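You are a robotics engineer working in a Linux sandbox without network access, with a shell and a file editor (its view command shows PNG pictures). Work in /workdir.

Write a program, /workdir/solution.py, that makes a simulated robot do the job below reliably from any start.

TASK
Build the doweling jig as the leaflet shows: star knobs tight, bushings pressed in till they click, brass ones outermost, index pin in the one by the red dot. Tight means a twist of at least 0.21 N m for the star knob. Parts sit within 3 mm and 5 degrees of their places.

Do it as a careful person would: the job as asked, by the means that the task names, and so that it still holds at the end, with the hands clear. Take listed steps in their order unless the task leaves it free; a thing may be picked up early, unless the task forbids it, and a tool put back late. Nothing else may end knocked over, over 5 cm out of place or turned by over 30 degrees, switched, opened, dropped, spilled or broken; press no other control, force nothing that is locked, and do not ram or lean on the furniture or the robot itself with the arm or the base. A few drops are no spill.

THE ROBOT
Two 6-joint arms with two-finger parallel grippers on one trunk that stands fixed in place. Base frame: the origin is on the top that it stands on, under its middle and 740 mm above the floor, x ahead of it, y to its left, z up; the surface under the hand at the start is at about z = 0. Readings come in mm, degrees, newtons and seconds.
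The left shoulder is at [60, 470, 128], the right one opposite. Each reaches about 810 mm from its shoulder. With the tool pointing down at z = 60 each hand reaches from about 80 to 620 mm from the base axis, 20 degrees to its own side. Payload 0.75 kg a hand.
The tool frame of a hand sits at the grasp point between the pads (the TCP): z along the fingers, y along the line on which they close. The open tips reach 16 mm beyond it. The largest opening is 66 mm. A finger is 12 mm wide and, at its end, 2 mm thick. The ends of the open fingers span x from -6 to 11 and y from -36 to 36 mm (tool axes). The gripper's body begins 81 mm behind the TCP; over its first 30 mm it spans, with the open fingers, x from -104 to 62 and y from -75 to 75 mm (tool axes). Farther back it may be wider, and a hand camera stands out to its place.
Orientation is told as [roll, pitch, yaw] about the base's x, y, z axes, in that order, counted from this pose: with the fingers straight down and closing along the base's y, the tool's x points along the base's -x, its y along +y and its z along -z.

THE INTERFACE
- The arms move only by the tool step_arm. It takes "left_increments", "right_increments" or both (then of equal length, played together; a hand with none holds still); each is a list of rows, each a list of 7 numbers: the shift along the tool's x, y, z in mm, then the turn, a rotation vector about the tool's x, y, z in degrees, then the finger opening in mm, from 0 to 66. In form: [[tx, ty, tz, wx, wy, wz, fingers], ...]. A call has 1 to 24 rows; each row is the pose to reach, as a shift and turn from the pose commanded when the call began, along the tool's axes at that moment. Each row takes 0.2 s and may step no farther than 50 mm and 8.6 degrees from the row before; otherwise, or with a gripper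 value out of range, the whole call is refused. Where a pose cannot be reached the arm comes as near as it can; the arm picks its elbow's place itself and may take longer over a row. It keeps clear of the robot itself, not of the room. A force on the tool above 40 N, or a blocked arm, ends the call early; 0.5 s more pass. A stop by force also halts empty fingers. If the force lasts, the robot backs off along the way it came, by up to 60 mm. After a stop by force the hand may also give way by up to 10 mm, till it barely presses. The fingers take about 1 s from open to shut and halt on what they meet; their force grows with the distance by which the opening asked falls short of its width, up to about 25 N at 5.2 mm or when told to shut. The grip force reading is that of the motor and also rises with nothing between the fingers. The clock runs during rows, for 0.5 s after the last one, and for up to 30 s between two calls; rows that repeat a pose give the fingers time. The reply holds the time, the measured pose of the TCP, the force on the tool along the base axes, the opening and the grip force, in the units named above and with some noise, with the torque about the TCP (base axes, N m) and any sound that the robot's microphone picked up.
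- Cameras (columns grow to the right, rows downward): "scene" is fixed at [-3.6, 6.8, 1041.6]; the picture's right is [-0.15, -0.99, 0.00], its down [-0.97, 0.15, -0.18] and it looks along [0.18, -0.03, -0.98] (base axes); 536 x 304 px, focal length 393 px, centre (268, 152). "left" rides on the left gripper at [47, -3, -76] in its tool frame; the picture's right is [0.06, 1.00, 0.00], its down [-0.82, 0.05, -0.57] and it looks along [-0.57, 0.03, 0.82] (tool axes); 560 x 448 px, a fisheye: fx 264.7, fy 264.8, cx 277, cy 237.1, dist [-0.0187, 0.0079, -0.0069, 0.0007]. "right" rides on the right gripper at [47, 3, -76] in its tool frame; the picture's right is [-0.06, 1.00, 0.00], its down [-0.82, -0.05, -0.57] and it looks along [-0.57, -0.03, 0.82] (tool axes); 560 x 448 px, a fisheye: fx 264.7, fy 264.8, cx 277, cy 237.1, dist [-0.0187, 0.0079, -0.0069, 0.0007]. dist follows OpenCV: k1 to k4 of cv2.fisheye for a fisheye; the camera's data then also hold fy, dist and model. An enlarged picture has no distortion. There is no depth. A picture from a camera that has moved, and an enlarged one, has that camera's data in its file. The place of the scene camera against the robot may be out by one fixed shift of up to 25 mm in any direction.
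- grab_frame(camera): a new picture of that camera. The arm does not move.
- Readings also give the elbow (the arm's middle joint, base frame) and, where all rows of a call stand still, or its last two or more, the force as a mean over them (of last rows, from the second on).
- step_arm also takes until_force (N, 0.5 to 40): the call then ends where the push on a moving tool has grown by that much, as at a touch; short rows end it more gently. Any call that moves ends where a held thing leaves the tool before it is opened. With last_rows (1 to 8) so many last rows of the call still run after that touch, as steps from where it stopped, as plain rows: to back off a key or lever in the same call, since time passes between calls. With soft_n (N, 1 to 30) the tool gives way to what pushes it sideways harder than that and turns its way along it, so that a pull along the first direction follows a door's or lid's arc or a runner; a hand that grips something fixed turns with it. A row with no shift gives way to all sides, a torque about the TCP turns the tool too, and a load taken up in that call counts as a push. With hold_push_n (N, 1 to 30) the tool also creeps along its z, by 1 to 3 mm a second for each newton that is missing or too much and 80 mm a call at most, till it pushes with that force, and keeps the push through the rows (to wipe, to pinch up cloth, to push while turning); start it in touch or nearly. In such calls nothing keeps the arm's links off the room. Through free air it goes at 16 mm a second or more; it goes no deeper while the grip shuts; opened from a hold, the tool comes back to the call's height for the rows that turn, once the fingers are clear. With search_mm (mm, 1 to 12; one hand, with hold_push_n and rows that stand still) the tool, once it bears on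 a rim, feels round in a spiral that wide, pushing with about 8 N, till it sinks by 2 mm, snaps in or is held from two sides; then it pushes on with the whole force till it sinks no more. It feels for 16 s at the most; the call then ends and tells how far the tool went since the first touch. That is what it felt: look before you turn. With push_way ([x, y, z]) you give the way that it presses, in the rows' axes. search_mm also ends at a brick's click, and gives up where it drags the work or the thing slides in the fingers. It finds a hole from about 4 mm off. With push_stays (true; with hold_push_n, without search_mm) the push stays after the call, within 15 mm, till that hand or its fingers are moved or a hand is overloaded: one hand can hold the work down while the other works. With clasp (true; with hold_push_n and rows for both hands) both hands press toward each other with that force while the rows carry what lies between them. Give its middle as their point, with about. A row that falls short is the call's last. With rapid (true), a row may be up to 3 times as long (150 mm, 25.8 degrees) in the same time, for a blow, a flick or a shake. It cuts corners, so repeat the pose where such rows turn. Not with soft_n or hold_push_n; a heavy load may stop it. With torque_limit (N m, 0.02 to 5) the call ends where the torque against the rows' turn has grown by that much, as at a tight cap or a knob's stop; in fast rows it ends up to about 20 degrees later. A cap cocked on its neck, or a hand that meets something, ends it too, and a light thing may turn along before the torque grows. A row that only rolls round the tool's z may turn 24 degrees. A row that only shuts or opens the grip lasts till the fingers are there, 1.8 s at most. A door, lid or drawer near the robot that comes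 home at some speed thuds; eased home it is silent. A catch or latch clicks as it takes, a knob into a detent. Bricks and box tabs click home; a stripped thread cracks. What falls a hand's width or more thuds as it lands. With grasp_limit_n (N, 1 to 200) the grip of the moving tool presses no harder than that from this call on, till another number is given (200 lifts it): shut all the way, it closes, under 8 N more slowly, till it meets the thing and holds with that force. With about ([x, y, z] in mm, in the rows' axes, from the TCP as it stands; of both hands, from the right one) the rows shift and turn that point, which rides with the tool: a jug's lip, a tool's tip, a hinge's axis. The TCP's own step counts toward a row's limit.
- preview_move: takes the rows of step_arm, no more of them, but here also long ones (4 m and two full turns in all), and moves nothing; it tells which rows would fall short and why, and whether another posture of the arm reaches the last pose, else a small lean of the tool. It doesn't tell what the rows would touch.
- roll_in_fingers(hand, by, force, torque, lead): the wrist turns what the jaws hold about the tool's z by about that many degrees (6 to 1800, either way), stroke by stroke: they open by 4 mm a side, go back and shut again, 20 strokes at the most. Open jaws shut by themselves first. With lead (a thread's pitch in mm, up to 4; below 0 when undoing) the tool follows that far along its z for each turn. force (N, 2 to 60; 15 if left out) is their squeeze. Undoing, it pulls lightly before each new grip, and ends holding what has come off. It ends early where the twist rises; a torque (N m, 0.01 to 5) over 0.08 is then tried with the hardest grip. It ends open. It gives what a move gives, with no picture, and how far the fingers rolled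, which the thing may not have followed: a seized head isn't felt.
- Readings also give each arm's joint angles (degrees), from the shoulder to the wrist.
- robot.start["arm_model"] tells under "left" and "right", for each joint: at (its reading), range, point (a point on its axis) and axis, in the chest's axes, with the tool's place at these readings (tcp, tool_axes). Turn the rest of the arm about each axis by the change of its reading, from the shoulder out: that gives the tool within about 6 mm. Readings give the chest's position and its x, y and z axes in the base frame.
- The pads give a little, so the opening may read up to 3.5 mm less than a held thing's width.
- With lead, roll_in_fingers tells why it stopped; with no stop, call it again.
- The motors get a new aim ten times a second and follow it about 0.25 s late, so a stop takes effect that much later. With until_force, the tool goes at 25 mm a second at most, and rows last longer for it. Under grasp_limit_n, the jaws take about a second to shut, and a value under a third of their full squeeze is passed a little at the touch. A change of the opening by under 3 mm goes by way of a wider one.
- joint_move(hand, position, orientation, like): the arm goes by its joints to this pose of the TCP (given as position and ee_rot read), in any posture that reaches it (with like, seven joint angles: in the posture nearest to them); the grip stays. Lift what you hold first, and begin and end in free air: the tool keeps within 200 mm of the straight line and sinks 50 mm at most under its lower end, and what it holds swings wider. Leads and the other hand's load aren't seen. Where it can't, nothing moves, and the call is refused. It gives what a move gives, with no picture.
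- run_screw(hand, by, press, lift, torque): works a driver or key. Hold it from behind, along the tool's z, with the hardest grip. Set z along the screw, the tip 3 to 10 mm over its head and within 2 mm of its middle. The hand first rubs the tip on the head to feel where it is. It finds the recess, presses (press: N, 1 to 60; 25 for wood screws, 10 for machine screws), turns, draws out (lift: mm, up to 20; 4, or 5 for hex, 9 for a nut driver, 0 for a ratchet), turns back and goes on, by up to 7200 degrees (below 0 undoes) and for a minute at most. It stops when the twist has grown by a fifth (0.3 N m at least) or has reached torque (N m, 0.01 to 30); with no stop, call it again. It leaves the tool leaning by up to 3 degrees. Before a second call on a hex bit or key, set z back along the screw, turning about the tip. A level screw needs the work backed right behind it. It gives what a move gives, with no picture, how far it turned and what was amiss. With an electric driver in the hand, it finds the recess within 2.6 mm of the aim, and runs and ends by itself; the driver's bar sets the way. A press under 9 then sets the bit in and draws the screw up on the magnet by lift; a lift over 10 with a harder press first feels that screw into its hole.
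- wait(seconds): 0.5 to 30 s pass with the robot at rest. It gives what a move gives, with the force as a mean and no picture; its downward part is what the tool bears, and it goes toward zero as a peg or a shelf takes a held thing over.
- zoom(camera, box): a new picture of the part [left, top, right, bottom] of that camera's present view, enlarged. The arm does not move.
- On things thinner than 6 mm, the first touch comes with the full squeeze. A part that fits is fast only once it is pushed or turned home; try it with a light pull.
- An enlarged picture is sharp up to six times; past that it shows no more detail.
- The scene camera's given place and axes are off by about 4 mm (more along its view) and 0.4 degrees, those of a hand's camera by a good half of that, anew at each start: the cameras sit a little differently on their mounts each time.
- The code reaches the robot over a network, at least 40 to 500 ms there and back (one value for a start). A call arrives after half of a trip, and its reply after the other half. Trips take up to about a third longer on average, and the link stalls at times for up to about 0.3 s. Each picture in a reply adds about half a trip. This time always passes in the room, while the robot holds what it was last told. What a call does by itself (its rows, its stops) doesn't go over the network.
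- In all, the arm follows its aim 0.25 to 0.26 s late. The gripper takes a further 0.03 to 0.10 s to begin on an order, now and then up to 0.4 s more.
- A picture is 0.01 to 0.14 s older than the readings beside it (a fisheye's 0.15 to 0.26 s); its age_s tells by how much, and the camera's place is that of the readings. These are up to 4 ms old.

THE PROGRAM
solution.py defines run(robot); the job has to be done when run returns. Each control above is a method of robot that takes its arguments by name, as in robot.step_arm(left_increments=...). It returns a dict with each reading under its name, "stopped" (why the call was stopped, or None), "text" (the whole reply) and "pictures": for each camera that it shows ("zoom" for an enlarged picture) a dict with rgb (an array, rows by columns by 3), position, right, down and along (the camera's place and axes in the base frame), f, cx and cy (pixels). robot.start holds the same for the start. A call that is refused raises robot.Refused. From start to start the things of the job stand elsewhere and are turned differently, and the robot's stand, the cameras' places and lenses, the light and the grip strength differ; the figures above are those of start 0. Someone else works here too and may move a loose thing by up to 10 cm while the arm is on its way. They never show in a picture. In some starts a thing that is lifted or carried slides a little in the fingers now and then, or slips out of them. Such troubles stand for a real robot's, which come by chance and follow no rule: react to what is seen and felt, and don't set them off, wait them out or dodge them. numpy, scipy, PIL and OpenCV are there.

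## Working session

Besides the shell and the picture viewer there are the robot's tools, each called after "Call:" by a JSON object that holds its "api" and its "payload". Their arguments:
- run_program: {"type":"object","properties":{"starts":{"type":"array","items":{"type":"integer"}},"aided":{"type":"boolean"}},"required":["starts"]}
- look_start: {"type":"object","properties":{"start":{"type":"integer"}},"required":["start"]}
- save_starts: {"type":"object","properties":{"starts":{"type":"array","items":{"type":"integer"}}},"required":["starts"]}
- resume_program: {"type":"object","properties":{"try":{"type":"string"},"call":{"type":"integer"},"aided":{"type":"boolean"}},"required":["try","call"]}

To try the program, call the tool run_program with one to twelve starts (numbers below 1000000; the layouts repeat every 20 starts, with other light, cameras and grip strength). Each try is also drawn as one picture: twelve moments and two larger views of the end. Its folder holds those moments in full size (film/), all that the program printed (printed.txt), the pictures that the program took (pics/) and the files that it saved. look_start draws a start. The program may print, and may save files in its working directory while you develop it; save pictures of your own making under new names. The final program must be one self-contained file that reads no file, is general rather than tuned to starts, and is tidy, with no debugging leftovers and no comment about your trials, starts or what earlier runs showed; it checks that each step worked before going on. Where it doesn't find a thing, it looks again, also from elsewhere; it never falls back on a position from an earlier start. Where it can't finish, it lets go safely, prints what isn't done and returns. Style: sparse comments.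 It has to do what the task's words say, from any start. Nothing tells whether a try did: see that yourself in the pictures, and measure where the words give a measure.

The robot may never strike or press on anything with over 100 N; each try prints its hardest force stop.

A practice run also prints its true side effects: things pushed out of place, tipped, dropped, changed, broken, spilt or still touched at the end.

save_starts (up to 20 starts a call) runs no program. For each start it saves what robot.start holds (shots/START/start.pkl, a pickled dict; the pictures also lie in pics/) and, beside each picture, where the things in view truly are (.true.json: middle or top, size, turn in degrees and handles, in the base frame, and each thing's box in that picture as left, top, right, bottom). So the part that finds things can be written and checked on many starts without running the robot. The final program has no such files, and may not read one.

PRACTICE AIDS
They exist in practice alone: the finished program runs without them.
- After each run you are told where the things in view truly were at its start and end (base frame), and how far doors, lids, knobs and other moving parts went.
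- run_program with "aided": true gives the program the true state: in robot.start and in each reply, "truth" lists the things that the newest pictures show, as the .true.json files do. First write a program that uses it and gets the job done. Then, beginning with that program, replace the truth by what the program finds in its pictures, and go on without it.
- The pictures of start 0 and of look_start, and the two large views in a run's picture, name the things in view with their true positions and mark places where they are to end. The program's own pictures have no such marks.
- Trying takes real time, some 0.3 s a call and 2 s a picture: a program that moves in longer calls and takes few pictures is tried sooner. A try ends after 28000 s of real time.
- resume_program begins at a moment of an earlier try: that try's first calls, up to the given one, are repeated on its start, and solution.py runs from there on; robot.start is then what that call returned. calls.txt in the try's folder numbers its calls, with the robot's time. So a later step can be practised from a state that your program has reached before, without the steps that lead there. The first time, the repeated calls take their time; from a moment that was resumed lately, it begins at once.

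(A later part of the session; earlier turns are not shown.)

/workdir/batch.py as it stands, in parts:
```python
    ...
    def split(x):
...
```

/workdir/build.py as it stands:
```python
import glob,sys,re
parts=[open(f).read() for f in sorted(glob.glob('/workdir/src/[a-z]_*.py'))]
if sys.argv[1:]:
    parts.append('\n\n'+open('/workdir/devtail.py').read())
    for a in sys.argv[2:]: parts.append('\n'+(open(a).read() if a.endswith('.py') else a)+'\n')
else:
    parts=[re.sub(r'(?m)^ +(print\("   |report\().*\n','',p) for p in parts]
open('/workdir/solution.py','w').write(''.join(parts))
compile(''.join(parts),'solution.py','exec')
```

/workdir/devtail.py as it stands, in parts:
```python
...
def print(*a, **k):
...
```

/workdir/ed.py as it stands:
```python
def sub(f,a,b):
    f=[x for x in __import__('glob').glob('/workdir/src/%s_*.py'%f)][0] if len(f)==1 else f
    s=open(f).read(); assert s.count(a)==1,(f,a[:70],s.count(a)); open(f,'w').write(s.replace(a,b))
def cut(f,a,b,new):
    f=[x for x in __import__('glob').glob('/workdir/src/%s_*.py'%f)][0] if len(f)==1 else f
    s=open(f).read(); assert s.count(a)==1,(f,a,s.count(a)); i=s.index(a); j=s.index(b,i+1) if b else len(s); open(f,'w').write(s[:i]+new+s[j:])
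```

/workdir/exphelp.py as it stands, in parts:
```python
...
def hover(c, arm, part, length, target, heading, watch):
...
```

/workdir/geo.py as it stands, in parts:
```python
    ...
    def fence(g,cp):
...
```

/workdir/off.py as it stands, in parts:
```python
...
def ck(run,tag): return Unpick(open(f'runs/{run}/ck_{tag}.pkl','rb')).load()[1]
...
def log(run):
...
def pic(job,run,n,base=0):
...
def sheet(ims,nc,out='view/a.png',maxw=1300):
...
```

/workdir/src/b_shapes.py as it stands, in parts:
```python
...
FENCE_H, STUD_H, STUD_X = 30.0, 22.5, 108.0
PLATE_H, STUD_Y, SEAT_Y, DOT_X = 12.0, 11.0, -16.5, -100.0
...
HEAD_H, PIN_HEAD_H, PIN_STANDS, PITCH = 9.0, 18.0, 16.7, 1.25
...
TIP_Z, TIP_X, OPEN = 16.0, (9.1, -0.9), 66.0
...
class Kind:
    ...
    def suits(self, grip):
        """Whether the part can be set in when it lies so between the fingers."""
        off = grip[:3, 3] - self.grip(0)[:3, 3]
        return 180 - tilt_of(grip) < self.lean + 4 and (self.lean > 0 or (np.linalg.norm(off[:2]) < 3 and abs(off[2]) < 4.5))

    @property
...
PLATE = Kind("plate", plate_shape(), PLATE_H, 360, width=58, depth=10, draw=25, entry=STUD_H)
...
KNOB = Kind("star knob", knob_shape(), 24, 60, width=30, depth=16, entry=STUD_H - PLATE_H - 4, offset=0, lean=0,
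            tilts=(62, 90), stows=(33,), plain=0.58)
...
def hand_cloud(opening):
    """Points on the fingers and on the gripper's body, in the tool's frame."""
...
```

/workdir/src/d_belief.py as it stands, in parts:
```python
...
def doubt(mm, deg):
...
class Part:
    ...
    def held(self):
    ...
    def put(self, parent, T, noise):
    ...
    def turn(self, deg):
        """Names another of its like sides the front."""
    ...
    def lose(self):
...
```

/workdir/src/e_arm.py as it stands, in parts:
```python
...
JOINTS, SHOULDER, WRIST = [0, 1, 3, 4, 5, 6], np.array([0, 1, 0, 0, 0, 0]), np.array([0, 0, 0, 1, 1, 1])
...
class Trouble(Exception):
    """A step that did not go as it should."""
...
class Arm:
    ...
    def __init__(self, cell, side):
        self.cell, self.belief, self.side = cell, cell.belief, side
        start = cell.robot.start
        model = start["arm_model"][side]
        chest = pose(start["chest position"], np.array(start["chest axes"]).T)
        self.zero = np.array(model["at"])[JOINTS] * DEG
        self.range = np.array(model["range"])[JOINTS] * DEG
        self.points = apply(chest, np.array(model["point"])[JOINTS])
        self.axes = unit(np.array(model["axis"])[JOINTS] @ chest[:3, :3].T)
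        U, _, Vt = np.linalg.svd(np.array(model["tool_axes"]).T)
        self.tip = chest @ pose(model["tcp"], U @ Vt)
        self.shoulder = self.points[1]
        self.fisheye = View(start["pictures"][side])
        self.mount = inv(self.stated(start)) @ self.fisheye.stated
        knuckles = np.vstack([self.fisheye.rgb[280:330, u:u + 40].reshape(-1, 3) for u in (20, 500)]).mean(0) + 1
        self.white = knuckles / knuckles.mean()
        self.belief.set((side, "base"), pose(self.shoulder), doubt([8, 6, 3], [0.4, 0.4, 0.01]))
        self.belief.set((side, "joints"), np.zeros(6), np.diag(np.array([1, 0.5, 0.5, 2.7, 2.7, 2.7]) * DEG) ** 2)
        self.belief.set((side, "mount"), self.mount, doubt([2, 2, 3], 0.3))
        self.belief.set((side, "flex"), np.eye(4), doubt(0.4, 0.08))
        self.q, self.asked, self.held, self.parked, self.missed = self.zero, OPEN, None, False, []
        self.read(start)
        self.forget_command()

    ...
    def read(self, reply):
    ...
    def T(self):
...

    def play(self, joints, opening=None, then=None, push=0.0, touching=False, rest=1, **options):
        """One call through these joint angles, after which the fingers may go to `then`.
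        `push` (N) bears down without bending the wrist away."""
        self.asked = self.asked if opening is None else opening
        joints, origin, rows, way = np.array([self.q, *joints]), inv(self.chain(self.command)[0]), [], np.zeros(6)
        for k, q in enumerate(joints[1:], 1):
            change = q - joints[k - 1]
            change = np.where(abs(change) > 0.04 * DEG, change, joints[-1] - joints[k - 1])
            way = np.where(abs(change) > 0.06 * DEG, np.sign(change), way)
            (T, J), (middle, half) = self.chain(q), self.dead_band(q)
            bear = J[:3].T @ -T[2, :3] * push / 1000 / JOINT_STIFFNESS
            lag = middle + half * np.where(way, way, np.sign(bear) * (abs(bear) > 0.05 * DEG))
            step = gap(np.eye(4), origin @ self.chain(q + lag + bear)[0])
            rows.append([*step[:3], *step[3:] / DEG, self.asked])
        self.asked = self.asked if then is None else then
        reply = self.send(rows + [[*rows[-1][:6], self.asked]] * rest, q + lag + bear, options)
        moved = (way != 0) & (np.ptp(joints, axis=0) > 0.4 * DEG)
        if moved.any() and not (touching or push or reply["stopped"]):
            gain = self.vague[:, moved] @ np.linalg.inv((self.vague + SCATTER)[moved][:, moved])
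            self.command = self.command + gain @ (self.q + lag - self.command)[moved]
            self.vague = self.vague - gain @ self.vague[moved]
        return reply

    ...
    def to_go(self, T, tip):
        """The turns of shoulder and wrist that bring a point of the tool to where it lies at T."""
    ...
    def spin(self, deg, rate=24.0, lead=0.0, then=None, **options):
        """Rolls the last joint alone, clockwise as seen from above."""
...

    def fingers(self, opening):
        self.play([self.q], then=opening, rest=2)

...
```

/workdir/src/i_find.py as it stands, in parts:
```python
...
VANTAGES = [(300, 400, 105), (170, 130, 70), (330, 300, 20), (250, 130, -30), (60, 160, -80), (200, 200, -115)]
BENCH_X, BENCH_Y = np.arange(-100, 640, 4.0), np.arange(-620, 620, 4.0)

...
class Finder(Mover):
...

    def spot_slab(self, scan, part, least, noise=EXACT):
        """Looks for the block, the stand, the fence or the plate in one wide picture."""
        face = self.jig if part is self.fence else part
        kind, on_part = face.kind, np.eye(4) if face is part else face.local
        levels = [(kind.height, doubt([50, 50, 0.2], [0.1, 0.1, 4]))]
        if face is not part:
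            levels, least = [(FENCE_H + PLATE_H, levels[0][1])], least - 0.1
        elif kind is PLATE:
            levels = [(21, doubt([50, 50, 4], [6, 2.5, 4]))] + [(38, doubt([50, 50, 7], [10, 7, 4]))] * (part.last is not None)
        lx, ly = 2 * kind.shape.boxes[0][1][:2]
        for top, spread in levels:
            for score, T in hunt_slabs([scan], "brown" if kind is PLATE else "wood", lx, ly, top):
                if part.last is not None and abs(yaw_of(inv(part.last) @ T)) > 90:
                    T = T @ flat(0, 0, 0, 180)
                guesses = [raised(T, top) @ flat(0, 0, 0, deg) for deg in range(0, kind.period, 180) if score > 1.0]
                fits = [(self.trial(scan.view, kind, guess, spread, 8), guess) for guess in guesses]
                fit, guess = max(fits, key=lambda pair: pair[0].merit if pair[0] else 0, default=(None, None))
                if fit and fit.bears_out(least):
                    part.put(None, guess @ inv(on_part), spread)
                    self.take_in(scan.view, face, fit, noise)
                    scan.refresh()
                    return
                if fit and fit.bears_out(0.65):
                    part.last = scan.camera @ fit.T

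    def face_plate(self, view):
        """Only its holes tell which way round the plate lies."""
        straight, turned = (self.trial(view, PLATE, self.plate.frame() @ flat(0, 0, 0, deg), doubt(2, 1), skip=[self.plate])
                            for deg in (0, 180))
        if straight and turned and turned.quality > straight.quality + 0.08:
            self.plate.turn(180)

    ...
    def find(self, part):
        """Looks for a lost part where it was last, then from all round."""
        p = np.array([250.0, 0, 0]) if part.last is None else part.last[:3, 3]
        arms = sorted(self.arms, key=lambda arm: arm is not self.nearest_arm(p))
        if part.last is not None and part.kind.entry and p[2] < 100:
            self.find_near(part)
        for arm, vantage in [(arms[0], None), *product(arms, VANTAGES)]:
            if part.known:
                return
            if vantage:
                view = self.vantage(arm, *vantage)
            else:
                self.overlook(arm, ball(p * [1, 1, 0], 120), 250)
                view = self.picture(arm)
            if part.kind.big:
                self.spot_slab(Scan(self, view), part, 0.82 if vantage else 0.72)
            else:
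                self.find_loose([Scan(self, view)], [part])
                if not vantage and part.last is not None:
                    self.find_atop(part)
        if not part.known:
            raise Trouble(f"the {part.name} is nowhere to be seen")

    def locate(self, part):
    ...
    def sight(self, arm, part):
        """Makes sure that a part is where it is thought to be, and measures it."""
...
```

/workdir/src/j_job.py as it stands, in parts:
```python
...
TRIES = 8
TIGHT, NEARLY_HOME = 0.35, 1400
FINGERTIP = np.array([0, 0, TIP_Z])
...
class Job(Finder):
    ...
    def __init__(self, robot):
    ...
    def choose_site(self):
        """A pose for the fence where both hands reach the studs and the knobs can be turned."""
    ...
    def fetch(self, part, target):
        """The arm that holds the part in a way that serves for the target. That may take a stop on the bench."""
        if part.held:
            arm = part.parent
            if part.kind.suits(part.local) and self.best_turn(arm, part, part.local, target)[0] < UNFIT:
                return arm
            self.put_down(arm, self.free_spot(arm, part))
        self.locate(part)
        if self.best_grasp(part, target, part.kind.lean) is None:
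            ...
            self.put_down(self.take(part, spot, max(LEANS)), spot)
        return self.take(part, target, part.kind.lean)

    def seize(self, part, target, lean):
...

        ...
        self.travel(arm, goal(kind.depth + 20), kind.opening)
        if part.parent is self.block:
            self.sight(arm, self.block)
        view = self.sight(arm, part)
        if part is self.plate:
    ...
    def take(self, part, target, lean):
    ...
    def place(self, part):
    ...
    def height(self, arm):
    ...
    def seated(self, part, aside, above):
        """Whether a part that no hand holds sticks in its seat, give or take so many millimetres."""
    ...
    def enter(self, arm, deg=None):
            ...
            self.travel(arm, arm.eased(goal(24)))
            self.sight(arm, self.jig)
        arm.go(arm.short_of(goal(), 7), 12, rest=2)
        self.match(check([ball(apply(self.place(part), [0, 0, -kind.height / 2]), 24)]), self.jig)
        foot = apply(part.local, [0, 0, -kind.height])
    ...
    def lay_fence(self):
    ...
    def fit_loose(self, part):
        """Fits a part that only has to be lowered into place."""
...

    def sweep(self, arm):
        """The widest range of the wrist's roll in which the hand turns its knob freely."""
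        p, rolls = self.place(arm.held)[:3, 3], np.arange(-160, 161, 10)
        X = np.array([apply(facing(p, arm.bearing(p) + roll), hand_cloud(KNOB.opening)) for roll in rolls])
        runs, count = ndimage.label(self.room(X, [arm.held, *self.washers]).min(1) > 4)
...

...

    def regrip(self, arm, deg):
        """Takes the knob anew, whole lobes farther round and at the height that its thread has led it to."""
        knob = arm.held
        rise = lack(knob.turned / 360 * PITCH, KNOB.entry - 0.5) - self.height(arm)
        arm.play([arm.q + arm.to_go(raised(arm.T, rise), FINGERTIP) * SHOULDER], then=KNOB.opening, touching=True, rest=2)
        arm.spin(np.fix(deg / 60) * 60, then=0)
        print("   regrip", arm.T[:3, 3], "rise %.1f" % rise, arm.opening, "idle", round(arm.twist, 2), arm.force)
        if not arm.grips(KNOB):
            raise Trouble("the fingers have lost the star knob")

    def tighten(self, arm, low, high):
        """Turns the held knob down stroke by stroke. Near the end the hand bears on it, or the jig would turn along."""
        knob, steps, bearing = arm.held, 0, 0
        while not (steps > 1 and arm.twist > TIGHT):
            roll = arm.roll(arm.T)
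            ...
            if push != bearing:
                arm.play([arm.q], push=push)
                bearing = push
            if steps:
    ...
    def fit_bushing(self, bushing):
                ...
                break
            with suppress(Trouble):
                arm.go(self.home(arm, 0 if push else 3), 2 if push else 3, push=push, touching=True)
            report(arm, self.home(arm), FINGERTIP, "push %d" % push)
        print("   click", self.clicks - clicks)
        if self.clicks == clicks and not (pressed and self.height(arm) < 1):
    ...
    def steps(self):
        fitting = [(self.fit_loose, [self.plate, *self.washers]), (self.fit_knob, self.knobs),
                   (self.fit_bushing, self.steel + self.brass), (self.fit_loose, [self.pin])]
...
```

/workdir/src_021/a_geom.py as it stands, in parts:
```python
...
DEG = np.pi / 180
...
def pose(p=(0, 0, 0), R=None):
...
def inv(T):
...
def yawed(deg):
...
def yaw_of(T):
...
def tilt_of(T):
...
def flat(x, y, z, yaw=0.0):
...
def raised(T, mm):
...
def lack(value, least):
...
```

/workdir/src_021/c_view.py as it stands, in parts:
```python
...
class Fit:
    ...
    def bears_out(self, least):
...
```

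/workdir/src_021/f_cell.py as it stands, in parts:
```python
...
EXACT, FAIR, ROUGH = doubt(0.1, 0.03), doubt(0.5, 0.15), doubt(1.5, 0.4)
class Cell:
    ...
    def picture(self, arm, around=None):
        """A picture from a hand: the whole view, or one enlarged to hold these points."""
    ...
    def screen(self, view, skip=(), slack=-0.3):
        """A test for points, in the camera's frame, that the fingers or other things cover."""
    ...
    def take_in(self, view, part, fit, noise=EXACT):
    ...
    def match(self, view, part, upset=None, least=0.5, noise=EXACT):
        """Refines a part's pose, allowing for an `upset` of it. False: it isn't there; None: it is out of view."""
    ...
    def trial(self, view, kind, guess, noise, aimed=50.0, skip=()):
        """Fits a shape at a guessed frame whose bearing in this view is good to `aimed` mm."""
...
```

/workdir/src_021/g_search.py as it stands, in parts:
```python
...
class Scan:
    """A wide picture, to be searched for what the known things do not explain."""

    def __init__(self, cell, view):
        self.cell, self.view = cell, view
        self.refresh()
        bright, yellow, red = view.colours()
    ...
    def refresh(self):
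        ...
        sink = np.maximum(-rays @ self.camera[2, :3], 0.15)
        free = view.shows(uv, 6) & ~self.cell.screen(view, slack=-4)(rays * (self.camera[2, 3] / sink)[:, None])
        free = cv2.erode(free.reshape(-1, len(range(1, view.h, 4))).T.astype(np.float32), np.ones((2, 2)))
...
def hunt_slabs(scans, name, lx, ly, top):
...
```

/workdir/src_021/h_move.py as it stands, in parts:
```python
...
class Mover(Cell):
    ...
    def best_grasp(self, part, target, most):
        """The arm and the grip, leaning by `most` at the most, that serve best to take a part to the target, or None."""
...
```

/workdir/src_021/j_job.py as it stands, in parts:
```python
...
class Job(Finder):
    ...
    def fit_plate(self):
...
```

```bash
cd /workdir; cat > t3.py <<'EOF'
from off import *
run='023_start153'; print(sorted(glob.glob(f'runs/{run}/ck_*'))[:12])
job=ck(run,'100_r'); L=log(run)
ns=[i for i in range(101,134) if L[i][2].get('cams')]; print(ns)
job.left.held=None; job.plate.lose()
ims=[]
for n in ns[:4]:
    v=pic(job,run,n); ims.append(v.rgb[:,:,::-1])
    if v.dist is None: continue
    sc=Scan(job,v)
    for top in (12,21,38): print(n,top,[(round(float(s),2),T[:2,3],round(yaw_of(T))) for s,T in hunt_slabs([sc],'brown',260,58,top)])
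sheet(ims,2)
EOF
python t3.py
```

```text
['runs/023_start153/ck_0.pkl', 'runs/023_start153/ck_100_r.pkl', 'runs/023_start153/ck_134_r.pkl', 'runs/023_start153/ck_166_r.pkl', 'runs/023_start153/ck_198_r.pkl', 'runs/023_start153/ck_230_r.pkl', 'runs/023_start153/ck_43.pkl', 'runs/023_start153/ck_60.pkl', 'runs/023_start153/ck_79_r.pkl', 'runs/023_start153/ck_93_r.pkl']
[107, 110, 112, 114, 116, 118, 120, 124, 126, 128, 130, 132]
107 12 []
107 21 [(0.63, array([220., -72.]), 176)]
107 38 []
110 12 []
110 21 []
110 38 []
112 12 [(0.7, array([208., -96.]), 12)]
112 21 [(0.77, array([224., -84.]), 8)]
112 38 [(0.83, array([208., -84.]), 8)]
114 12 []
114 21 []
114 38 []
```

View /workdir/view/a.png

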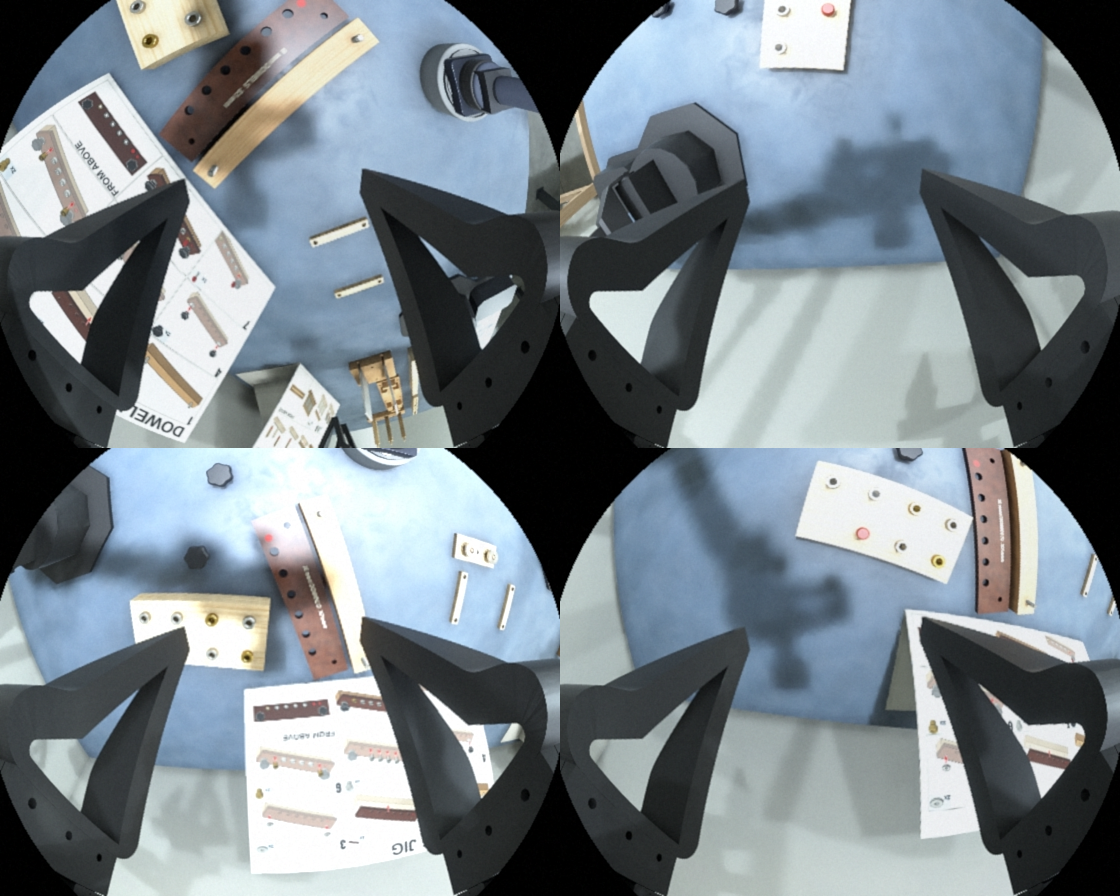

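```bash
cd /workdir; cat > slides.py <<'EOF'
import sys,glob,re,numpy as np
tot={}
for d in sorted(sum((glob.glob(f'runs/{r}_start*') for r in sys.argv[1:]),[])):
    prev={}; out=[]
    try: lines=open(d+'/detail.txt').read().split('\n')
    except FileNotFoundError: continue
    for l in lines:
        if '== step' in l: prev={}
        m=re.match(r'  #(\d+) match (.*?) (ok |BAD) .*grip \[(.*?)\] tilt (\S+)',l)
        if m:
            g=np.r_[np.array(m[4].split(),float),float(m[5])]; k=m[2].split()[-1]
            if m[3]=='BAD': out.append(f'#{m[1]} {k} BAD')
            elif k in prev and (np.linalg.norm((g-prev[k])[:3])>1.8 or abs(g-prev[k])[3]>3): out.append(f'#{m[1]} {k} {(g-prev[k]).round(1).tolist()}')
            elif k not in prev and (g[3]>4): out.append(f'#{m[1]} {k} first tilt {g[3]}')
            prev[k]=g
        if 'left the tool' in l and 'STOP' in l: out.append(l[2:7]+' LEFT')
    if out: print(d[5:],'; '.join(out)[:330])
EOF
python slides.py 015 016 017 018 019 020 022 023
```

```text
015_start41 #47 fence [-4.0, 0.0, 0.4, 0.4]
018_start65 #281 bushing [0.4, 0.0, -0.5, 7.4]
018_start67 #422 pin first tilt 19.9
019_start80 #258 bushing [0.5, 0.0, -0.5, 6.4]
019_start82 #71 s LEFT
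019_start83 #79 plate [1.2, 0.0, 1.0, 15.3]; #111 plate [-1.2, 0.0, 3.5, -1.0]; #185 washer [0.4, 0.0, 5.3, 4.0]
019_start84 #95 plate [0.1, 0.0, 4.0, 0.1]
019_start86 #78 plate [0.0, -0.1, 6.7, -0.1]; #118 washer [-0.1, 0.0, 2.3, -0.2]; #181 knob first tilt 9.4; #200 knob [-0.7, 0.1, -1.6, -8.8]
019_start91 #329 bushing [0.3, -0.0, -0.5, 6.0]
019_start97 #70 plate first tilt 5.5; #77 plate [1.0, 0.0, 0.7, 12.4]
020_start11 #118 bushing [-1.9, -0.1, 0.2, 9.6]; #142 knob [3.5, 0.0, 2.6, 0.3]; #169 washer [-4.6, 0.1, 0.6, -2.5]
020_start12 #73 bushing [0.3, 0.0, 0.7, 9.0]; #87 bushing [0.4, -0.1, -0.9, -8.5]; #111 bushing [-1.7, -0.1, -2.2, 9.2]; #142 washer first tilt 10.0; #153 washer [0.6, 0.0, -1.6, -8.9]
020_start14 #78 bushing [0.7, 0.0, -0.5, 9.6]; #93 bushing [-0.9, 0.0, -2.6, -9.6]; #107 bushing [1.3, 0.0, 0.9, 7.3]; #123 knob first tilt 19.6; #137 knob [4.1, -0.6, -1.5, -19.0]; #150 washer first tilt 10.1; #160 washer [0.4, 0.1, -2.2, -9.2]
022_start123 #117 washer first tilt 4.2
022_start124 #427 pin BAD; #427 pin BAD
022_start128 #267 knob [-2.0, 0.2, 0.0, 0.1]; #467 pin BAD; #467 pin [-2.5, -0.9, -7.2, 17.4]; #470 pin [-3.6, -0.2, -0.7, 15.1]
022_start133 #73 plate [-0.1, 0.0, 2.8, 0.1]; #253 knob [-0.7, -0.3, 1.1, 5.1]; #270 knob [0.0, 0.6, -1.9, -7.1]
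022_start135 #202 knob first tilt 19.3; #223 knob [-4.7, -0.2, 0.0, -19.4]
022_start137 #76 plate first tilt 4.7; #82 plate [0.9, 0.1, 0.5, 11.8]; #210 knob [-0.5, 0.0, 2.0, 2.6]
022_start138 #163 knob first tilt 8.0; #165 knob [-0.7, 0.1, 2.4, 0.2]; #182 knob [-3.9, 0.0, -3.5, -8.1]; #358 knob [0.0, -0.1, -5.0, -2.6]; #363 knob [-0.4, 0.6, 1.4, 3.5]; #368 knob [-1.2, -0.5, 0.9, 5.5]; #384 knob [2.1, 0.0, -0.9, -8.3]
023_start139 #281 bushing [0.4, -0.1, -0.4, 4.4]
023_start141 #77 plate [-0.1, 0.0, 2.9, 0.1]
023_start142 #335 bushing [0.3, 0.0, -0.2, 3.9]
023_start144 #76 plate [0.0, 0.0, 5.5, -0.4]; #349 knob [-2.1, 0.0, -2.4, 0.6]
023_start153 #79 plate [-0.2, 0.2, 5.6, -0.5]; #100  LEFT
023_start158 #217 knob first tilt 18.3; #236 knob [-2.8, 0.2, 0.2, -17.1]; #325 bushing first tilt 9.8
```

```bash
cd /workdir; cat > e4.py <<'EOF'
from ed import *
sub('e','''    def play(self, joints, opening=None, then=None, push=0.0, touching=False, rest=1, **options):
        """One call through these joint angles, after which the fingers may go to `then`.
        `push` (N) bears down without bending the wrist away."""''','''    def play(self, joints, opening=None, then=None, push=0.0, touching=False, rest=1, driven=True, **options):
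        """One call through these joint angles, after which the fingers may go to `then`. `push` (N) bears down
        without bending the wrist away. Joints that are `driven` are led by as much as their friction asks."""''')
sub('e','way = np.where(abs(change) > 0.06 * DEG, np.sign(change), way)','way = np.where(abs(change) > 0.06 * DEG, np.sign(change), way) * driven')
sub('e','''    def fingers(self, opening):''','''    def hover(self, **options):
        """Back to the anchor with all joints but the last. While that one turns, the others hardly stick."""
        self.play([np.r_[self.anchor[:5], self.q[5]]], driven=False, **options)

    def fingers(self, opening):''')
sub('e','''        self.q, self.asked, self.held, self.parked, self.missed = self.zero, OPEN, None, False, []
''','''        self.q, self.anchor, self.asked = self.zero, self.zero, OPEN
        self.held, self.parked, self.missed = None, False, []
''')
cut('j','    def regrip(self','    def tighten(self','''    def regrip(self, arm, deg):
        """Takes the knob anew, whole lobes farther round and at the height that its thread has led it to."""
        rise = lack(arm.held.turned / 360 * PITCH, KNOB.entry - 1) - self.height(arm)
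        arm.anchor = arm.anchor + arm.to_go(raised(arm.T, 0.6 * rise), FINGERTIP) * SHOULDER
        arm.hover(then=WIDE, rest=2)
        arm.spin(np.fix(deg / 60) * 60, then=0)
        print("   regrip", arm.T[:3, 3], "rise %.1f" % rise, arm.opening, "idle", round(arm.twist, 2), arm.force)
        if arm.opening < 0.75 * KNOB.width:
            raise Trouble("the fingers have lost the star knob")

''')
sub('j','TIGHT, NEARLY_HOME = 0.35, 1400','TIGHT, NEARLY_HOME, WIDE = 0.35, 1400, 54.0')
sub('j','hand_cloud(KNOB.opening)) for roll in rolls','hand_cloud(WIDE)) for roll in rolls')
sub('j','                arm.play([arm.q], push=push)\n','                arm.hover(push=push)\n')
sub('j','        knob, steps, bearing = arm.held, 0, 0\n','        knob, steps, bearing, arm.anchor = arm.held, 0, 0, arm.q\n')
sub('j','''        self.sight(arm, self.jig)

    def regrip''','''        with suppress(Trouble):
            self.sight(arm, self.jig)

    def regrip''')
sub('j','''        if part.parent is self.block:
            self.sight(arm, self.block)
''','''        if part.parent in (self.block, self.fence):
            self.sight(arm, self.jig if part.parent is self.fence else self.block)
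''')
sub('b','''        return 180 - tilt_of(grip) < self.lean + 4 and (self.lean > 0 or (np.linalg.norm(off[:2]) < 3 and abs(off[2]) < 4.5))
''','''        if self.lean == 0 and np.linalg.norm(off[:2]) > 3:
            return False
        return 180 - tilt_of(grip) < self.lean + 4 and (not self.period or abs(off[2]) < 0.28 * max(self.depth, 16))
''')
EOF
python e4.py; python build.py && python lint.py; python build.py dev UNTIL=7
```

```text
unused def force
unused def __matmul__
1982 lines, longest 131
```

```bash
cd /workdir; cat > e5.py <<'EOF'
from ed import *
sub('j','''        return self.take(part, target, part.kind.lean)
''','''        arm = self.take(part, target, part.kind.lean)
        if not part.kind.suits(part.local):
            raise Trouble(f"the {part.name} sits badly in the fingers")
        return arm
''')
sub('g','''    def __init__(self, cell, view):
        self.cell, self.view = cell, view
''','''    def __init__(self, cell, view, skip=()):
        self.cell, self.view, self.skip = cell, view, skip
''')
sub('g','self.cell.screen(view, slack=-4)','self.cell.screen(view, self.skip, -4)')
cut('i','    def spot_slab(self','    def face_plate(self','''    def spot_slab(self, scan, part, least, noise=EXACT):
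        """Looks for the block, the stand, the fence or the plate in one wide picture."""
        face = self.jig if part is self.fence else part
        kind, on_part = face.kind, np.eye(4) if face is part else face.local
        lies = [(kind.height if face is part else FENCE_H + PLATE_H, [0], doubt([50, 50, 0.2], [0.1, 0.1, 4]))]
        if part is self.plate:
            lies = PLATE_LIES[:1 if part.last is None else None]
        lx, ly, _ = 2 * kind.shape.boxes[0][1]
        found = []
        for top, rolls, spread in lies:
            for score, T in hunt_slabs([scan], "brown" if kind is PLATE else "wood", lx, ly, top):
                if part.last is not None and abs(yaw_of(inv(part.last) @ T)) > 90:
                    T = T @ flat(0, 0, 0, 180)
                for deg, roll in product(range(0, kind.period, 180), rolls * bool(score > 1.0)):
                    guess = raised(T, top) @ pose(R=yawed(deg) @ turn([roll * DEG, 0, 0]))
                    found.append((self.trial(scan.view, kind, guess, spread, 8), guess, spread))
        fit, guess, spread = max((entry for entry in found if entry[0]), key=lambda entry: entry[0].merit, default=[None] * 3)
        if fit and fit.bears_out(least - 0.1 * (face is not part)):
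            part.put(None, guess @ inv(on_part), spread)
            self.take_in(scan.view, face, fit, noise)
            scan.refresh()
        elif fit and fit.bears_out(0.65):
            part.last = scan.camera @ fit.T

''')
sub('i','''BENCH_X, BENCH_Y =''','''# The plate on its rests, on the bench, leaning on a thing or on top of one: height, rolls, spread.
PLATE_LIES = [(21, [0], doubt([50, 50, 4], [6, 2.5, 4])), (PLATE_H, [0], doubt([50, 50, 0.3], [0.3, 0.3, 4])),
              (27, [-30, 30], doubt([50, 50, 5], [8, 4, 4])), (45, [0], doubt([50, 50, 9], [10, 7, 4]))]
BENCH_X, BENCH_Y =''')
sub('i','''                self.spot_slab(Scan(self, view), part, 0.82 if vantage else 0.72)
''','''                on_top = part is self.plate or (part is self.fence and self.jig is self.plate)
                self.spot_slab(Scan(self, view, self.parts * on_top), part, 0.82 if vantage else 0.72)
''')
sub('j','''    def sweep(self''','''    def fit_plate(self, plate):
        """A plate that has fallen against the fence can be gripped only once the fence is out of the way."""
        self.locate(plate)
        if plate.parent is None and not self.seated(plate, 4, 2.5) and not self.best_grasp(plate, self.place(plate), PLATE.lean):
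            self.lay_fence()
        self.fit_loose(plate)

    def sweep(self''')
sub('j','''[(self.fit_loose, [self.plate, *self.washers]), (self.fit_knob, self.knobs),''','''[(self.fit_plate, [self.plate]), (self.fit_loose, self.washers), (self.fit_knob, self.knobs),''')
EOF
python e5.py; cat > t3.py <<'EOF'
from off import *
import time
run='023_start153'
job=ck(run,'100_r'); L=log(run)
ns=[i for i in range(101,134) if L[i][2].get('cams')]
job.left.held=None; job.plate.lose(); last=job.plate.last
_t=job.trial
def tr(*a,**k):
    f=_t(*a,**k); print('    ',None if f is None else (round(f.quality,2),f.count,round(f.surprise)),end=''); return f
job.trial=tr
for n in ns:
    v=pic(job,run,n)
    if v.dist is None: continue
    t=time.time(); job.plate.known=False; job.plate.last=last
    job.spot_slab(Scan(job,v,job.parts),job.plate,.72)
    print('\n',n,job.plate.known and (job.plate.T[:3,3],round(yaw_of(job.plate.T)),round(tilt_of(job.plate.T),1)),'%.1fs'%(time.time()-t))
    if job.plate.known and n==107:
        print('fence',job.fence.T[:3,3],job.best_grasp(job.plate,job.place(job.plate),45)); s=job.choose_site(); g=job.best_grasp(job.fence,s,45); print(g and (g[0].side,g[1][:3,3]))
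EOF
python t3.py 2>&1 | cut -c1-260
```

```text
     (np.float64(0.99), 175, 5)     (np.float64(0.58), 179, 3)     (np.float64(0.99), 175, 0)     (np.float64(0.64), 175, 0)     (np.float64(0.99), 142, 21)     (np.float64(0.99), 175, 22)     (np.float64(0.49), 183, 8)     (np.float64(0.57), 184, 16)     (np.
 107 (array([236.23, -91.26,  12.01]), 20, np.float64(0.0)) 1.6s
fence [217.61 -43.16  29.97] None
   site 6250 [218. -16.] -160 cost 87 low 28 high 108 left 526 right 555
('right', array([ 3.5 , -0.  , -0.64]))

 110 False 0.6s
     (np.float64(0.73), 142, 5)     (np.float64(0.56), 134, 4)     (np.float64(0.75), 114, 1)     (np.float64(0.52), 110, 0)     (np.float64(0.91), 156, 19)     (np.float64(0.95), 157, 18)     (np.float64(0.6), 158, 13)     (np.float64(0.59), 174, 12)     (np.
 112 (array([236.64, -91.5 ,  12.68]), 20, np.float64(4.5)) 1.6s
     (np.float64(0.93), 118, 4)     (np.float64(0.65), 121, 0)     (np.float64(0.93), 118, 0)     (np.float64(0.69), 118, 1)     (np.float64(0.93), 118, 20)     (np.float64(0.65), 117, 3)     (np.float64(0.57), 103, 5)     (np.float64(0.63), 123, 10)
 114 (array([235.86, -90.93,  12.03]), 20, np.float64(0.1)) 1.3s
     (np.float64(0.89), 162, 6)     (np.float64(0.59), 168, 3)     (np.float64(0.85), 162, 1)     (np.float64(0.54), 162, 1)     (np.float64(0.88), 168, 20)     (np.float64(0.88), 162, 14)     (np.float64(0.52), 168, 3)     (np.float64(0.53), 171, 10)     (np.
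 116 (array([236.26, -91.02,  13.37]), 20, np.float64(7.9)) 1.5s

 118 False 0.5s
     (np.float64(0.98), 157, 5)     (np.float64(0.62), 162, 0)     (np.float64(0.98), 157, 1)     (np.float64(0.62), 157, 0)     (np.float64(0.98), 157, 21)     (np.float64(0.79), 157, 15)     (np.float64(0.57), 162, 2)     (np.float64(0.65), 162, 11)     (np.
 120 (array([235.92, -91.47,  11.99]), 20, np.float64(0.2)) 1.4s

 124 False 0.5s

 126 False 0.6s

 128 False 0.5s
     (np.float64(0.99), 70, 1)     (np.float64(0.58), 106, 0)
 130 (array([236.08, -90.99,  12.08]), 20, np.float64(0.2)) 0.7s

 132 False 0.5s
```

```bash
cd /workdir && ls && wc -l src/*.py && cat build.py && cat devtail.py
```

```text
batch.py
build.py
calib1.py
cq.py
data.py
det1.py
det2.py
det3.py
dev.py
devtail.py
dims.py
e1.py
e2.py
e3.py
e4.py
e5.py
ed.py
ev.py
exp1.py
exp2.py
exp3.py
exp4.py
exp5.py
exp6.py
exp7.py
exphelp.py
fing.py
fitdev.py
geo.py
jl.py
kin.py
lag.py
lag2.py
lag3.py
lag4.py
lags.pkl
lint.py
mosaic.py
off.py
pics
pnp.pkl
pnp_all.py
replay.py
runs
shots
slides.py
solution.py
src
src_018
src_021
src_v1
st.py
start0
stops.py
t1.py
t2.py
t3.py
tile.py
tq.py
tq2.py
view
wide.pkl
wide.py
x_drop.py
x_reach.py
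x_slip.py
  105 src/a_geom.py
  272 src/b_shapes.py
  182 src/c_view.py
  139 src/d_belief.py
  259 src/e_arm.py
  101 src/f_cell.py
  101 src/g_search.py
  111 src/h_move.py
  267 src/i_find.py
  470 src/j_job.py
 2007 total
import glob,sys,re
parts=[open(f).read() for f in sorted(glob.glob('/workdir/src/[a-z]_*.py'))]
if sys.argv[1:]:
    parts.append('\n\n'+open('/workdir/devtail.py').read())
    for a in sys.argv[2:]: parts.append('\n'+(open(a).read() if a.endswith('.py') else a)+'\n')
else:
    parts=[re.sub(r'(?m)^ +(print\("   |report\().*\n','',p) for p in parts]
open('/workdir/solution.py','w').write(''.join(parts))
compile(''.join(parts),'solution.py','exec')
# ---- development harness
import pickle, os, time, sys, traceback, copyreg, builtins
np.set_printoptions(suppress=True, linewidth=200, precision=1)
LOG = []; TAP = None; _out = open('detail.txt', 'w')
_print = builtins.print
def print(*a, **k):
    _print(*a, **k, file=_out); _out.flush()
    if a and not str(a[0]).startswith(' '): _print('#%d' % TAP.n, *a, **k)
class Tap:
    def __init__(s, robot):
        s.r = robot; s.start = robot.start; s.Refused = robot.Refused; s.n = 0; s.last = robot.start
    def __getattr__(s, name):
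        if name.startswith('__'): raise AttributeError(name)
        def f(**k):
            s.n += 1
            r = getattr(s.r, name)(**k)
            e = {a: b for a, b in r.items() if a != 'pictures'}
            e['cams'] = {c: {a: b for a, b in p.items() if a != 'rgb'} for c, p in r.get('pictures', {}).items()}
            LOG.append((name, k, e))
            if 'left_position' in r:
                s.last = r
                tail = [l for l in r['text'].split('chest axes')[-1].split('\n')[1:] if l.strip() and 'stops so far' not in l and not l.startswith('stopped')]
                if tail: print('  #%d %s: %s' % (s.n, name, ' | '.join(tail)[:300]))
            if r.get('stopped'): print('  #%d %s STOP: %s' % (s.n, name, r['stopped'][:120]))
            return r
        return f
_bf = best_fit
def best_fit(view, shape, T, cov, hidden, spread=None):
    fit = _bf(view, shape, T, cov, hidden, spread)
    view.__dict__.setdefault('fits', []).append(fit)
    return fit
def fitinfo(f): return 'none' if f is None else 'q%.2f n%d s%.0f' % (f.quality, f.count, f.surprise)
_match = Cell.match
def _m(self, view, part, *a, **k):
    cam = lambda: view.arm.camera(view.q).T
    before = inv(cam()) @ part.T; n = len(view.__dict__.get('fits', []))
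    ok = _match(self, view, part, *a, **k)
    d = cam()[:3, :3] @ ((inv(cam()) @ part.T)[:3, 3] - before[:3, 3])
    if ok is not None: print('  #%d match %s %s' % (view.n, part.name, 'ok ' if ok else 'BAD'), ' / '.join(map(fitinfo, view.fits[n:])), d, *(['grip', part.local[:3, 3], 'tilt %.1f' % (180 - tilt_of(part.local))] if isinstance(part.parent, Arm) else []))
    draw_fits(view)
    return ok
Cell.match = _m
_trial = Cell.trial
def _t(self, view, kind, *a, **k):
    f = _trial(self, view, kind, *a, **k); print('  #%d trial %s' % (view.n, kind.name), fitinfo(f)); draw_fits(view); return f
Cell.trial = _t
_pic = Cell.picture
def _p(self, *a, **k):
    v = _pic(self, *a, **k); v.n = TAP.n; return v
Cell.picture = _p
def draw_fits(v):
    im = v.rgb[:, :, ::-1].copy()
    for f in v.fits:
        if f is None or not f.count: continue
        for u, m in zip(v.project(apply(f.T, f.X)), f.met):
            cv2.circle(im, tuple(int(x) for x in np.round(u * 16)), 14, (0, 255, 0) if m > .5 else (0, 0, 255), -1, cv2.LINE_AA, 4)
    cv2.imwrite('fit%04d.jpg' % v.n, im)
def report(arm, T, tip, tag):
    d = apply(arm.T, tip) - apply(T, tip); print('  #%d' % TAP.n, tag, d, gap(T, arm.T)[3:] / DEG, 'F', arm.force, 'w', arm.opening)
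class Pick(pickle.Pickler):
    def persistent_id(s, o):
        if isinstance(o, Tap): return 'robot'
        if isinstance(o, type) and globals().get(o.__name__) is o and o.__module__ == Cell.__module__: return 'class ' + o.__name__
        if isinstance(o, (Shape, Kind)):
            for k, v in globals().items():
                if v is o: return 'class ' + k
                if isinstance(v, Kind) and v.shape is o: return 'shape ' + k
class Unpick(pickle.Unpickler):
    def persistent_load(s, p): return TAP if p == 'robot' else globals()[p[6:]] if p[:5] == 'class' else globals()[p[6:]].shape
def checkpoint(obj, tag):
    with open('ck_%s.pkl' % tag, 'wb') as f:
        p = Pick(f); p.dispatch_table = {c: (lambda o: (copyreg._reconstructor, (type(o), object, None), o.__dict__)) for c in globals().values() if isinstance(c, type) and c.__module__ == Cell.__module__}
        p.dump((TAP.n, obj))
def restore(path):
    n, obj = Unpick(open(path, 'rb')).load(); TAP.n = n
    return obj
RESUME = None; UNTIL = 99
_persist, _recover, _init, _steps, _run = Job.persist, Job.recover, Job.__init__, Job.steps, run
def _ps(self, step, *a):
    self.stepno = getattr(self, 'stepno', -1) + 1
    if self.stepno >= UNTIL: raise Trouble('dev stop')
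    checkpoint(self, str(TAP.n)); print(' == step %d %s call %d t %.0f' % (self.stepno, step.__name__, TAP.n, TAP.last['t']))
    r = _persist(self, step, *a)
    if self.stepno == 0: print('  found', [(p.name[:7], p.T[:3, 3].round().astype(int).tolist()) if p.known else (p.name, None) for p in self.parts], 'wall', self.wall, 'leaflets', [(T[:2, 3], round(yaw_of(T))) for s, T in self.fixtures[3:]])
    return r
def _rc(self):
    checkpoint(self, '%d_r' % TAP.n); _recover(self)
def _in(self, robot):
    if not RESUME: return _init(self, robot)
    old = restore(RESUME); self.__dict__ = old.__dict__
    for arm in self.arms: arm.cell = self
    self.first = self.stepno; self.stepno -= 1
    if RESUME.endswith('_r.pkl'): _recover(self)
Job.persist, Job.recover, Job.__init__ = _ps, _rc, _in
Job.steps = lambda self: _steps(self)[getattr(self, 'first', 0):]
def run(robot):
    global TAP
    TAP = Tap(robot); t0 = time.time()
    LOG.append(('start', {}, {a: b for a, b in robot.start.items() if a != 'pictures'}))
    LOG[0][2]['cams0'] = {c: {a: b for a, b in p.items() if a != 'rgb'} for c, p in robot.start.get('pictures', {}).items()}
    try:
        _run(TAP)
    except Exception:
        print(traceback.format_exc()[-900:])
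    finally:
        pickle.dump(LOG, open('log.pkl', 'wb'))
        print('sim %.0f s' % TAP.last.get('t', 0), 'real %.0f s' % (time.time() - t0), 'cpu %.0f s' % time.process_time())
```

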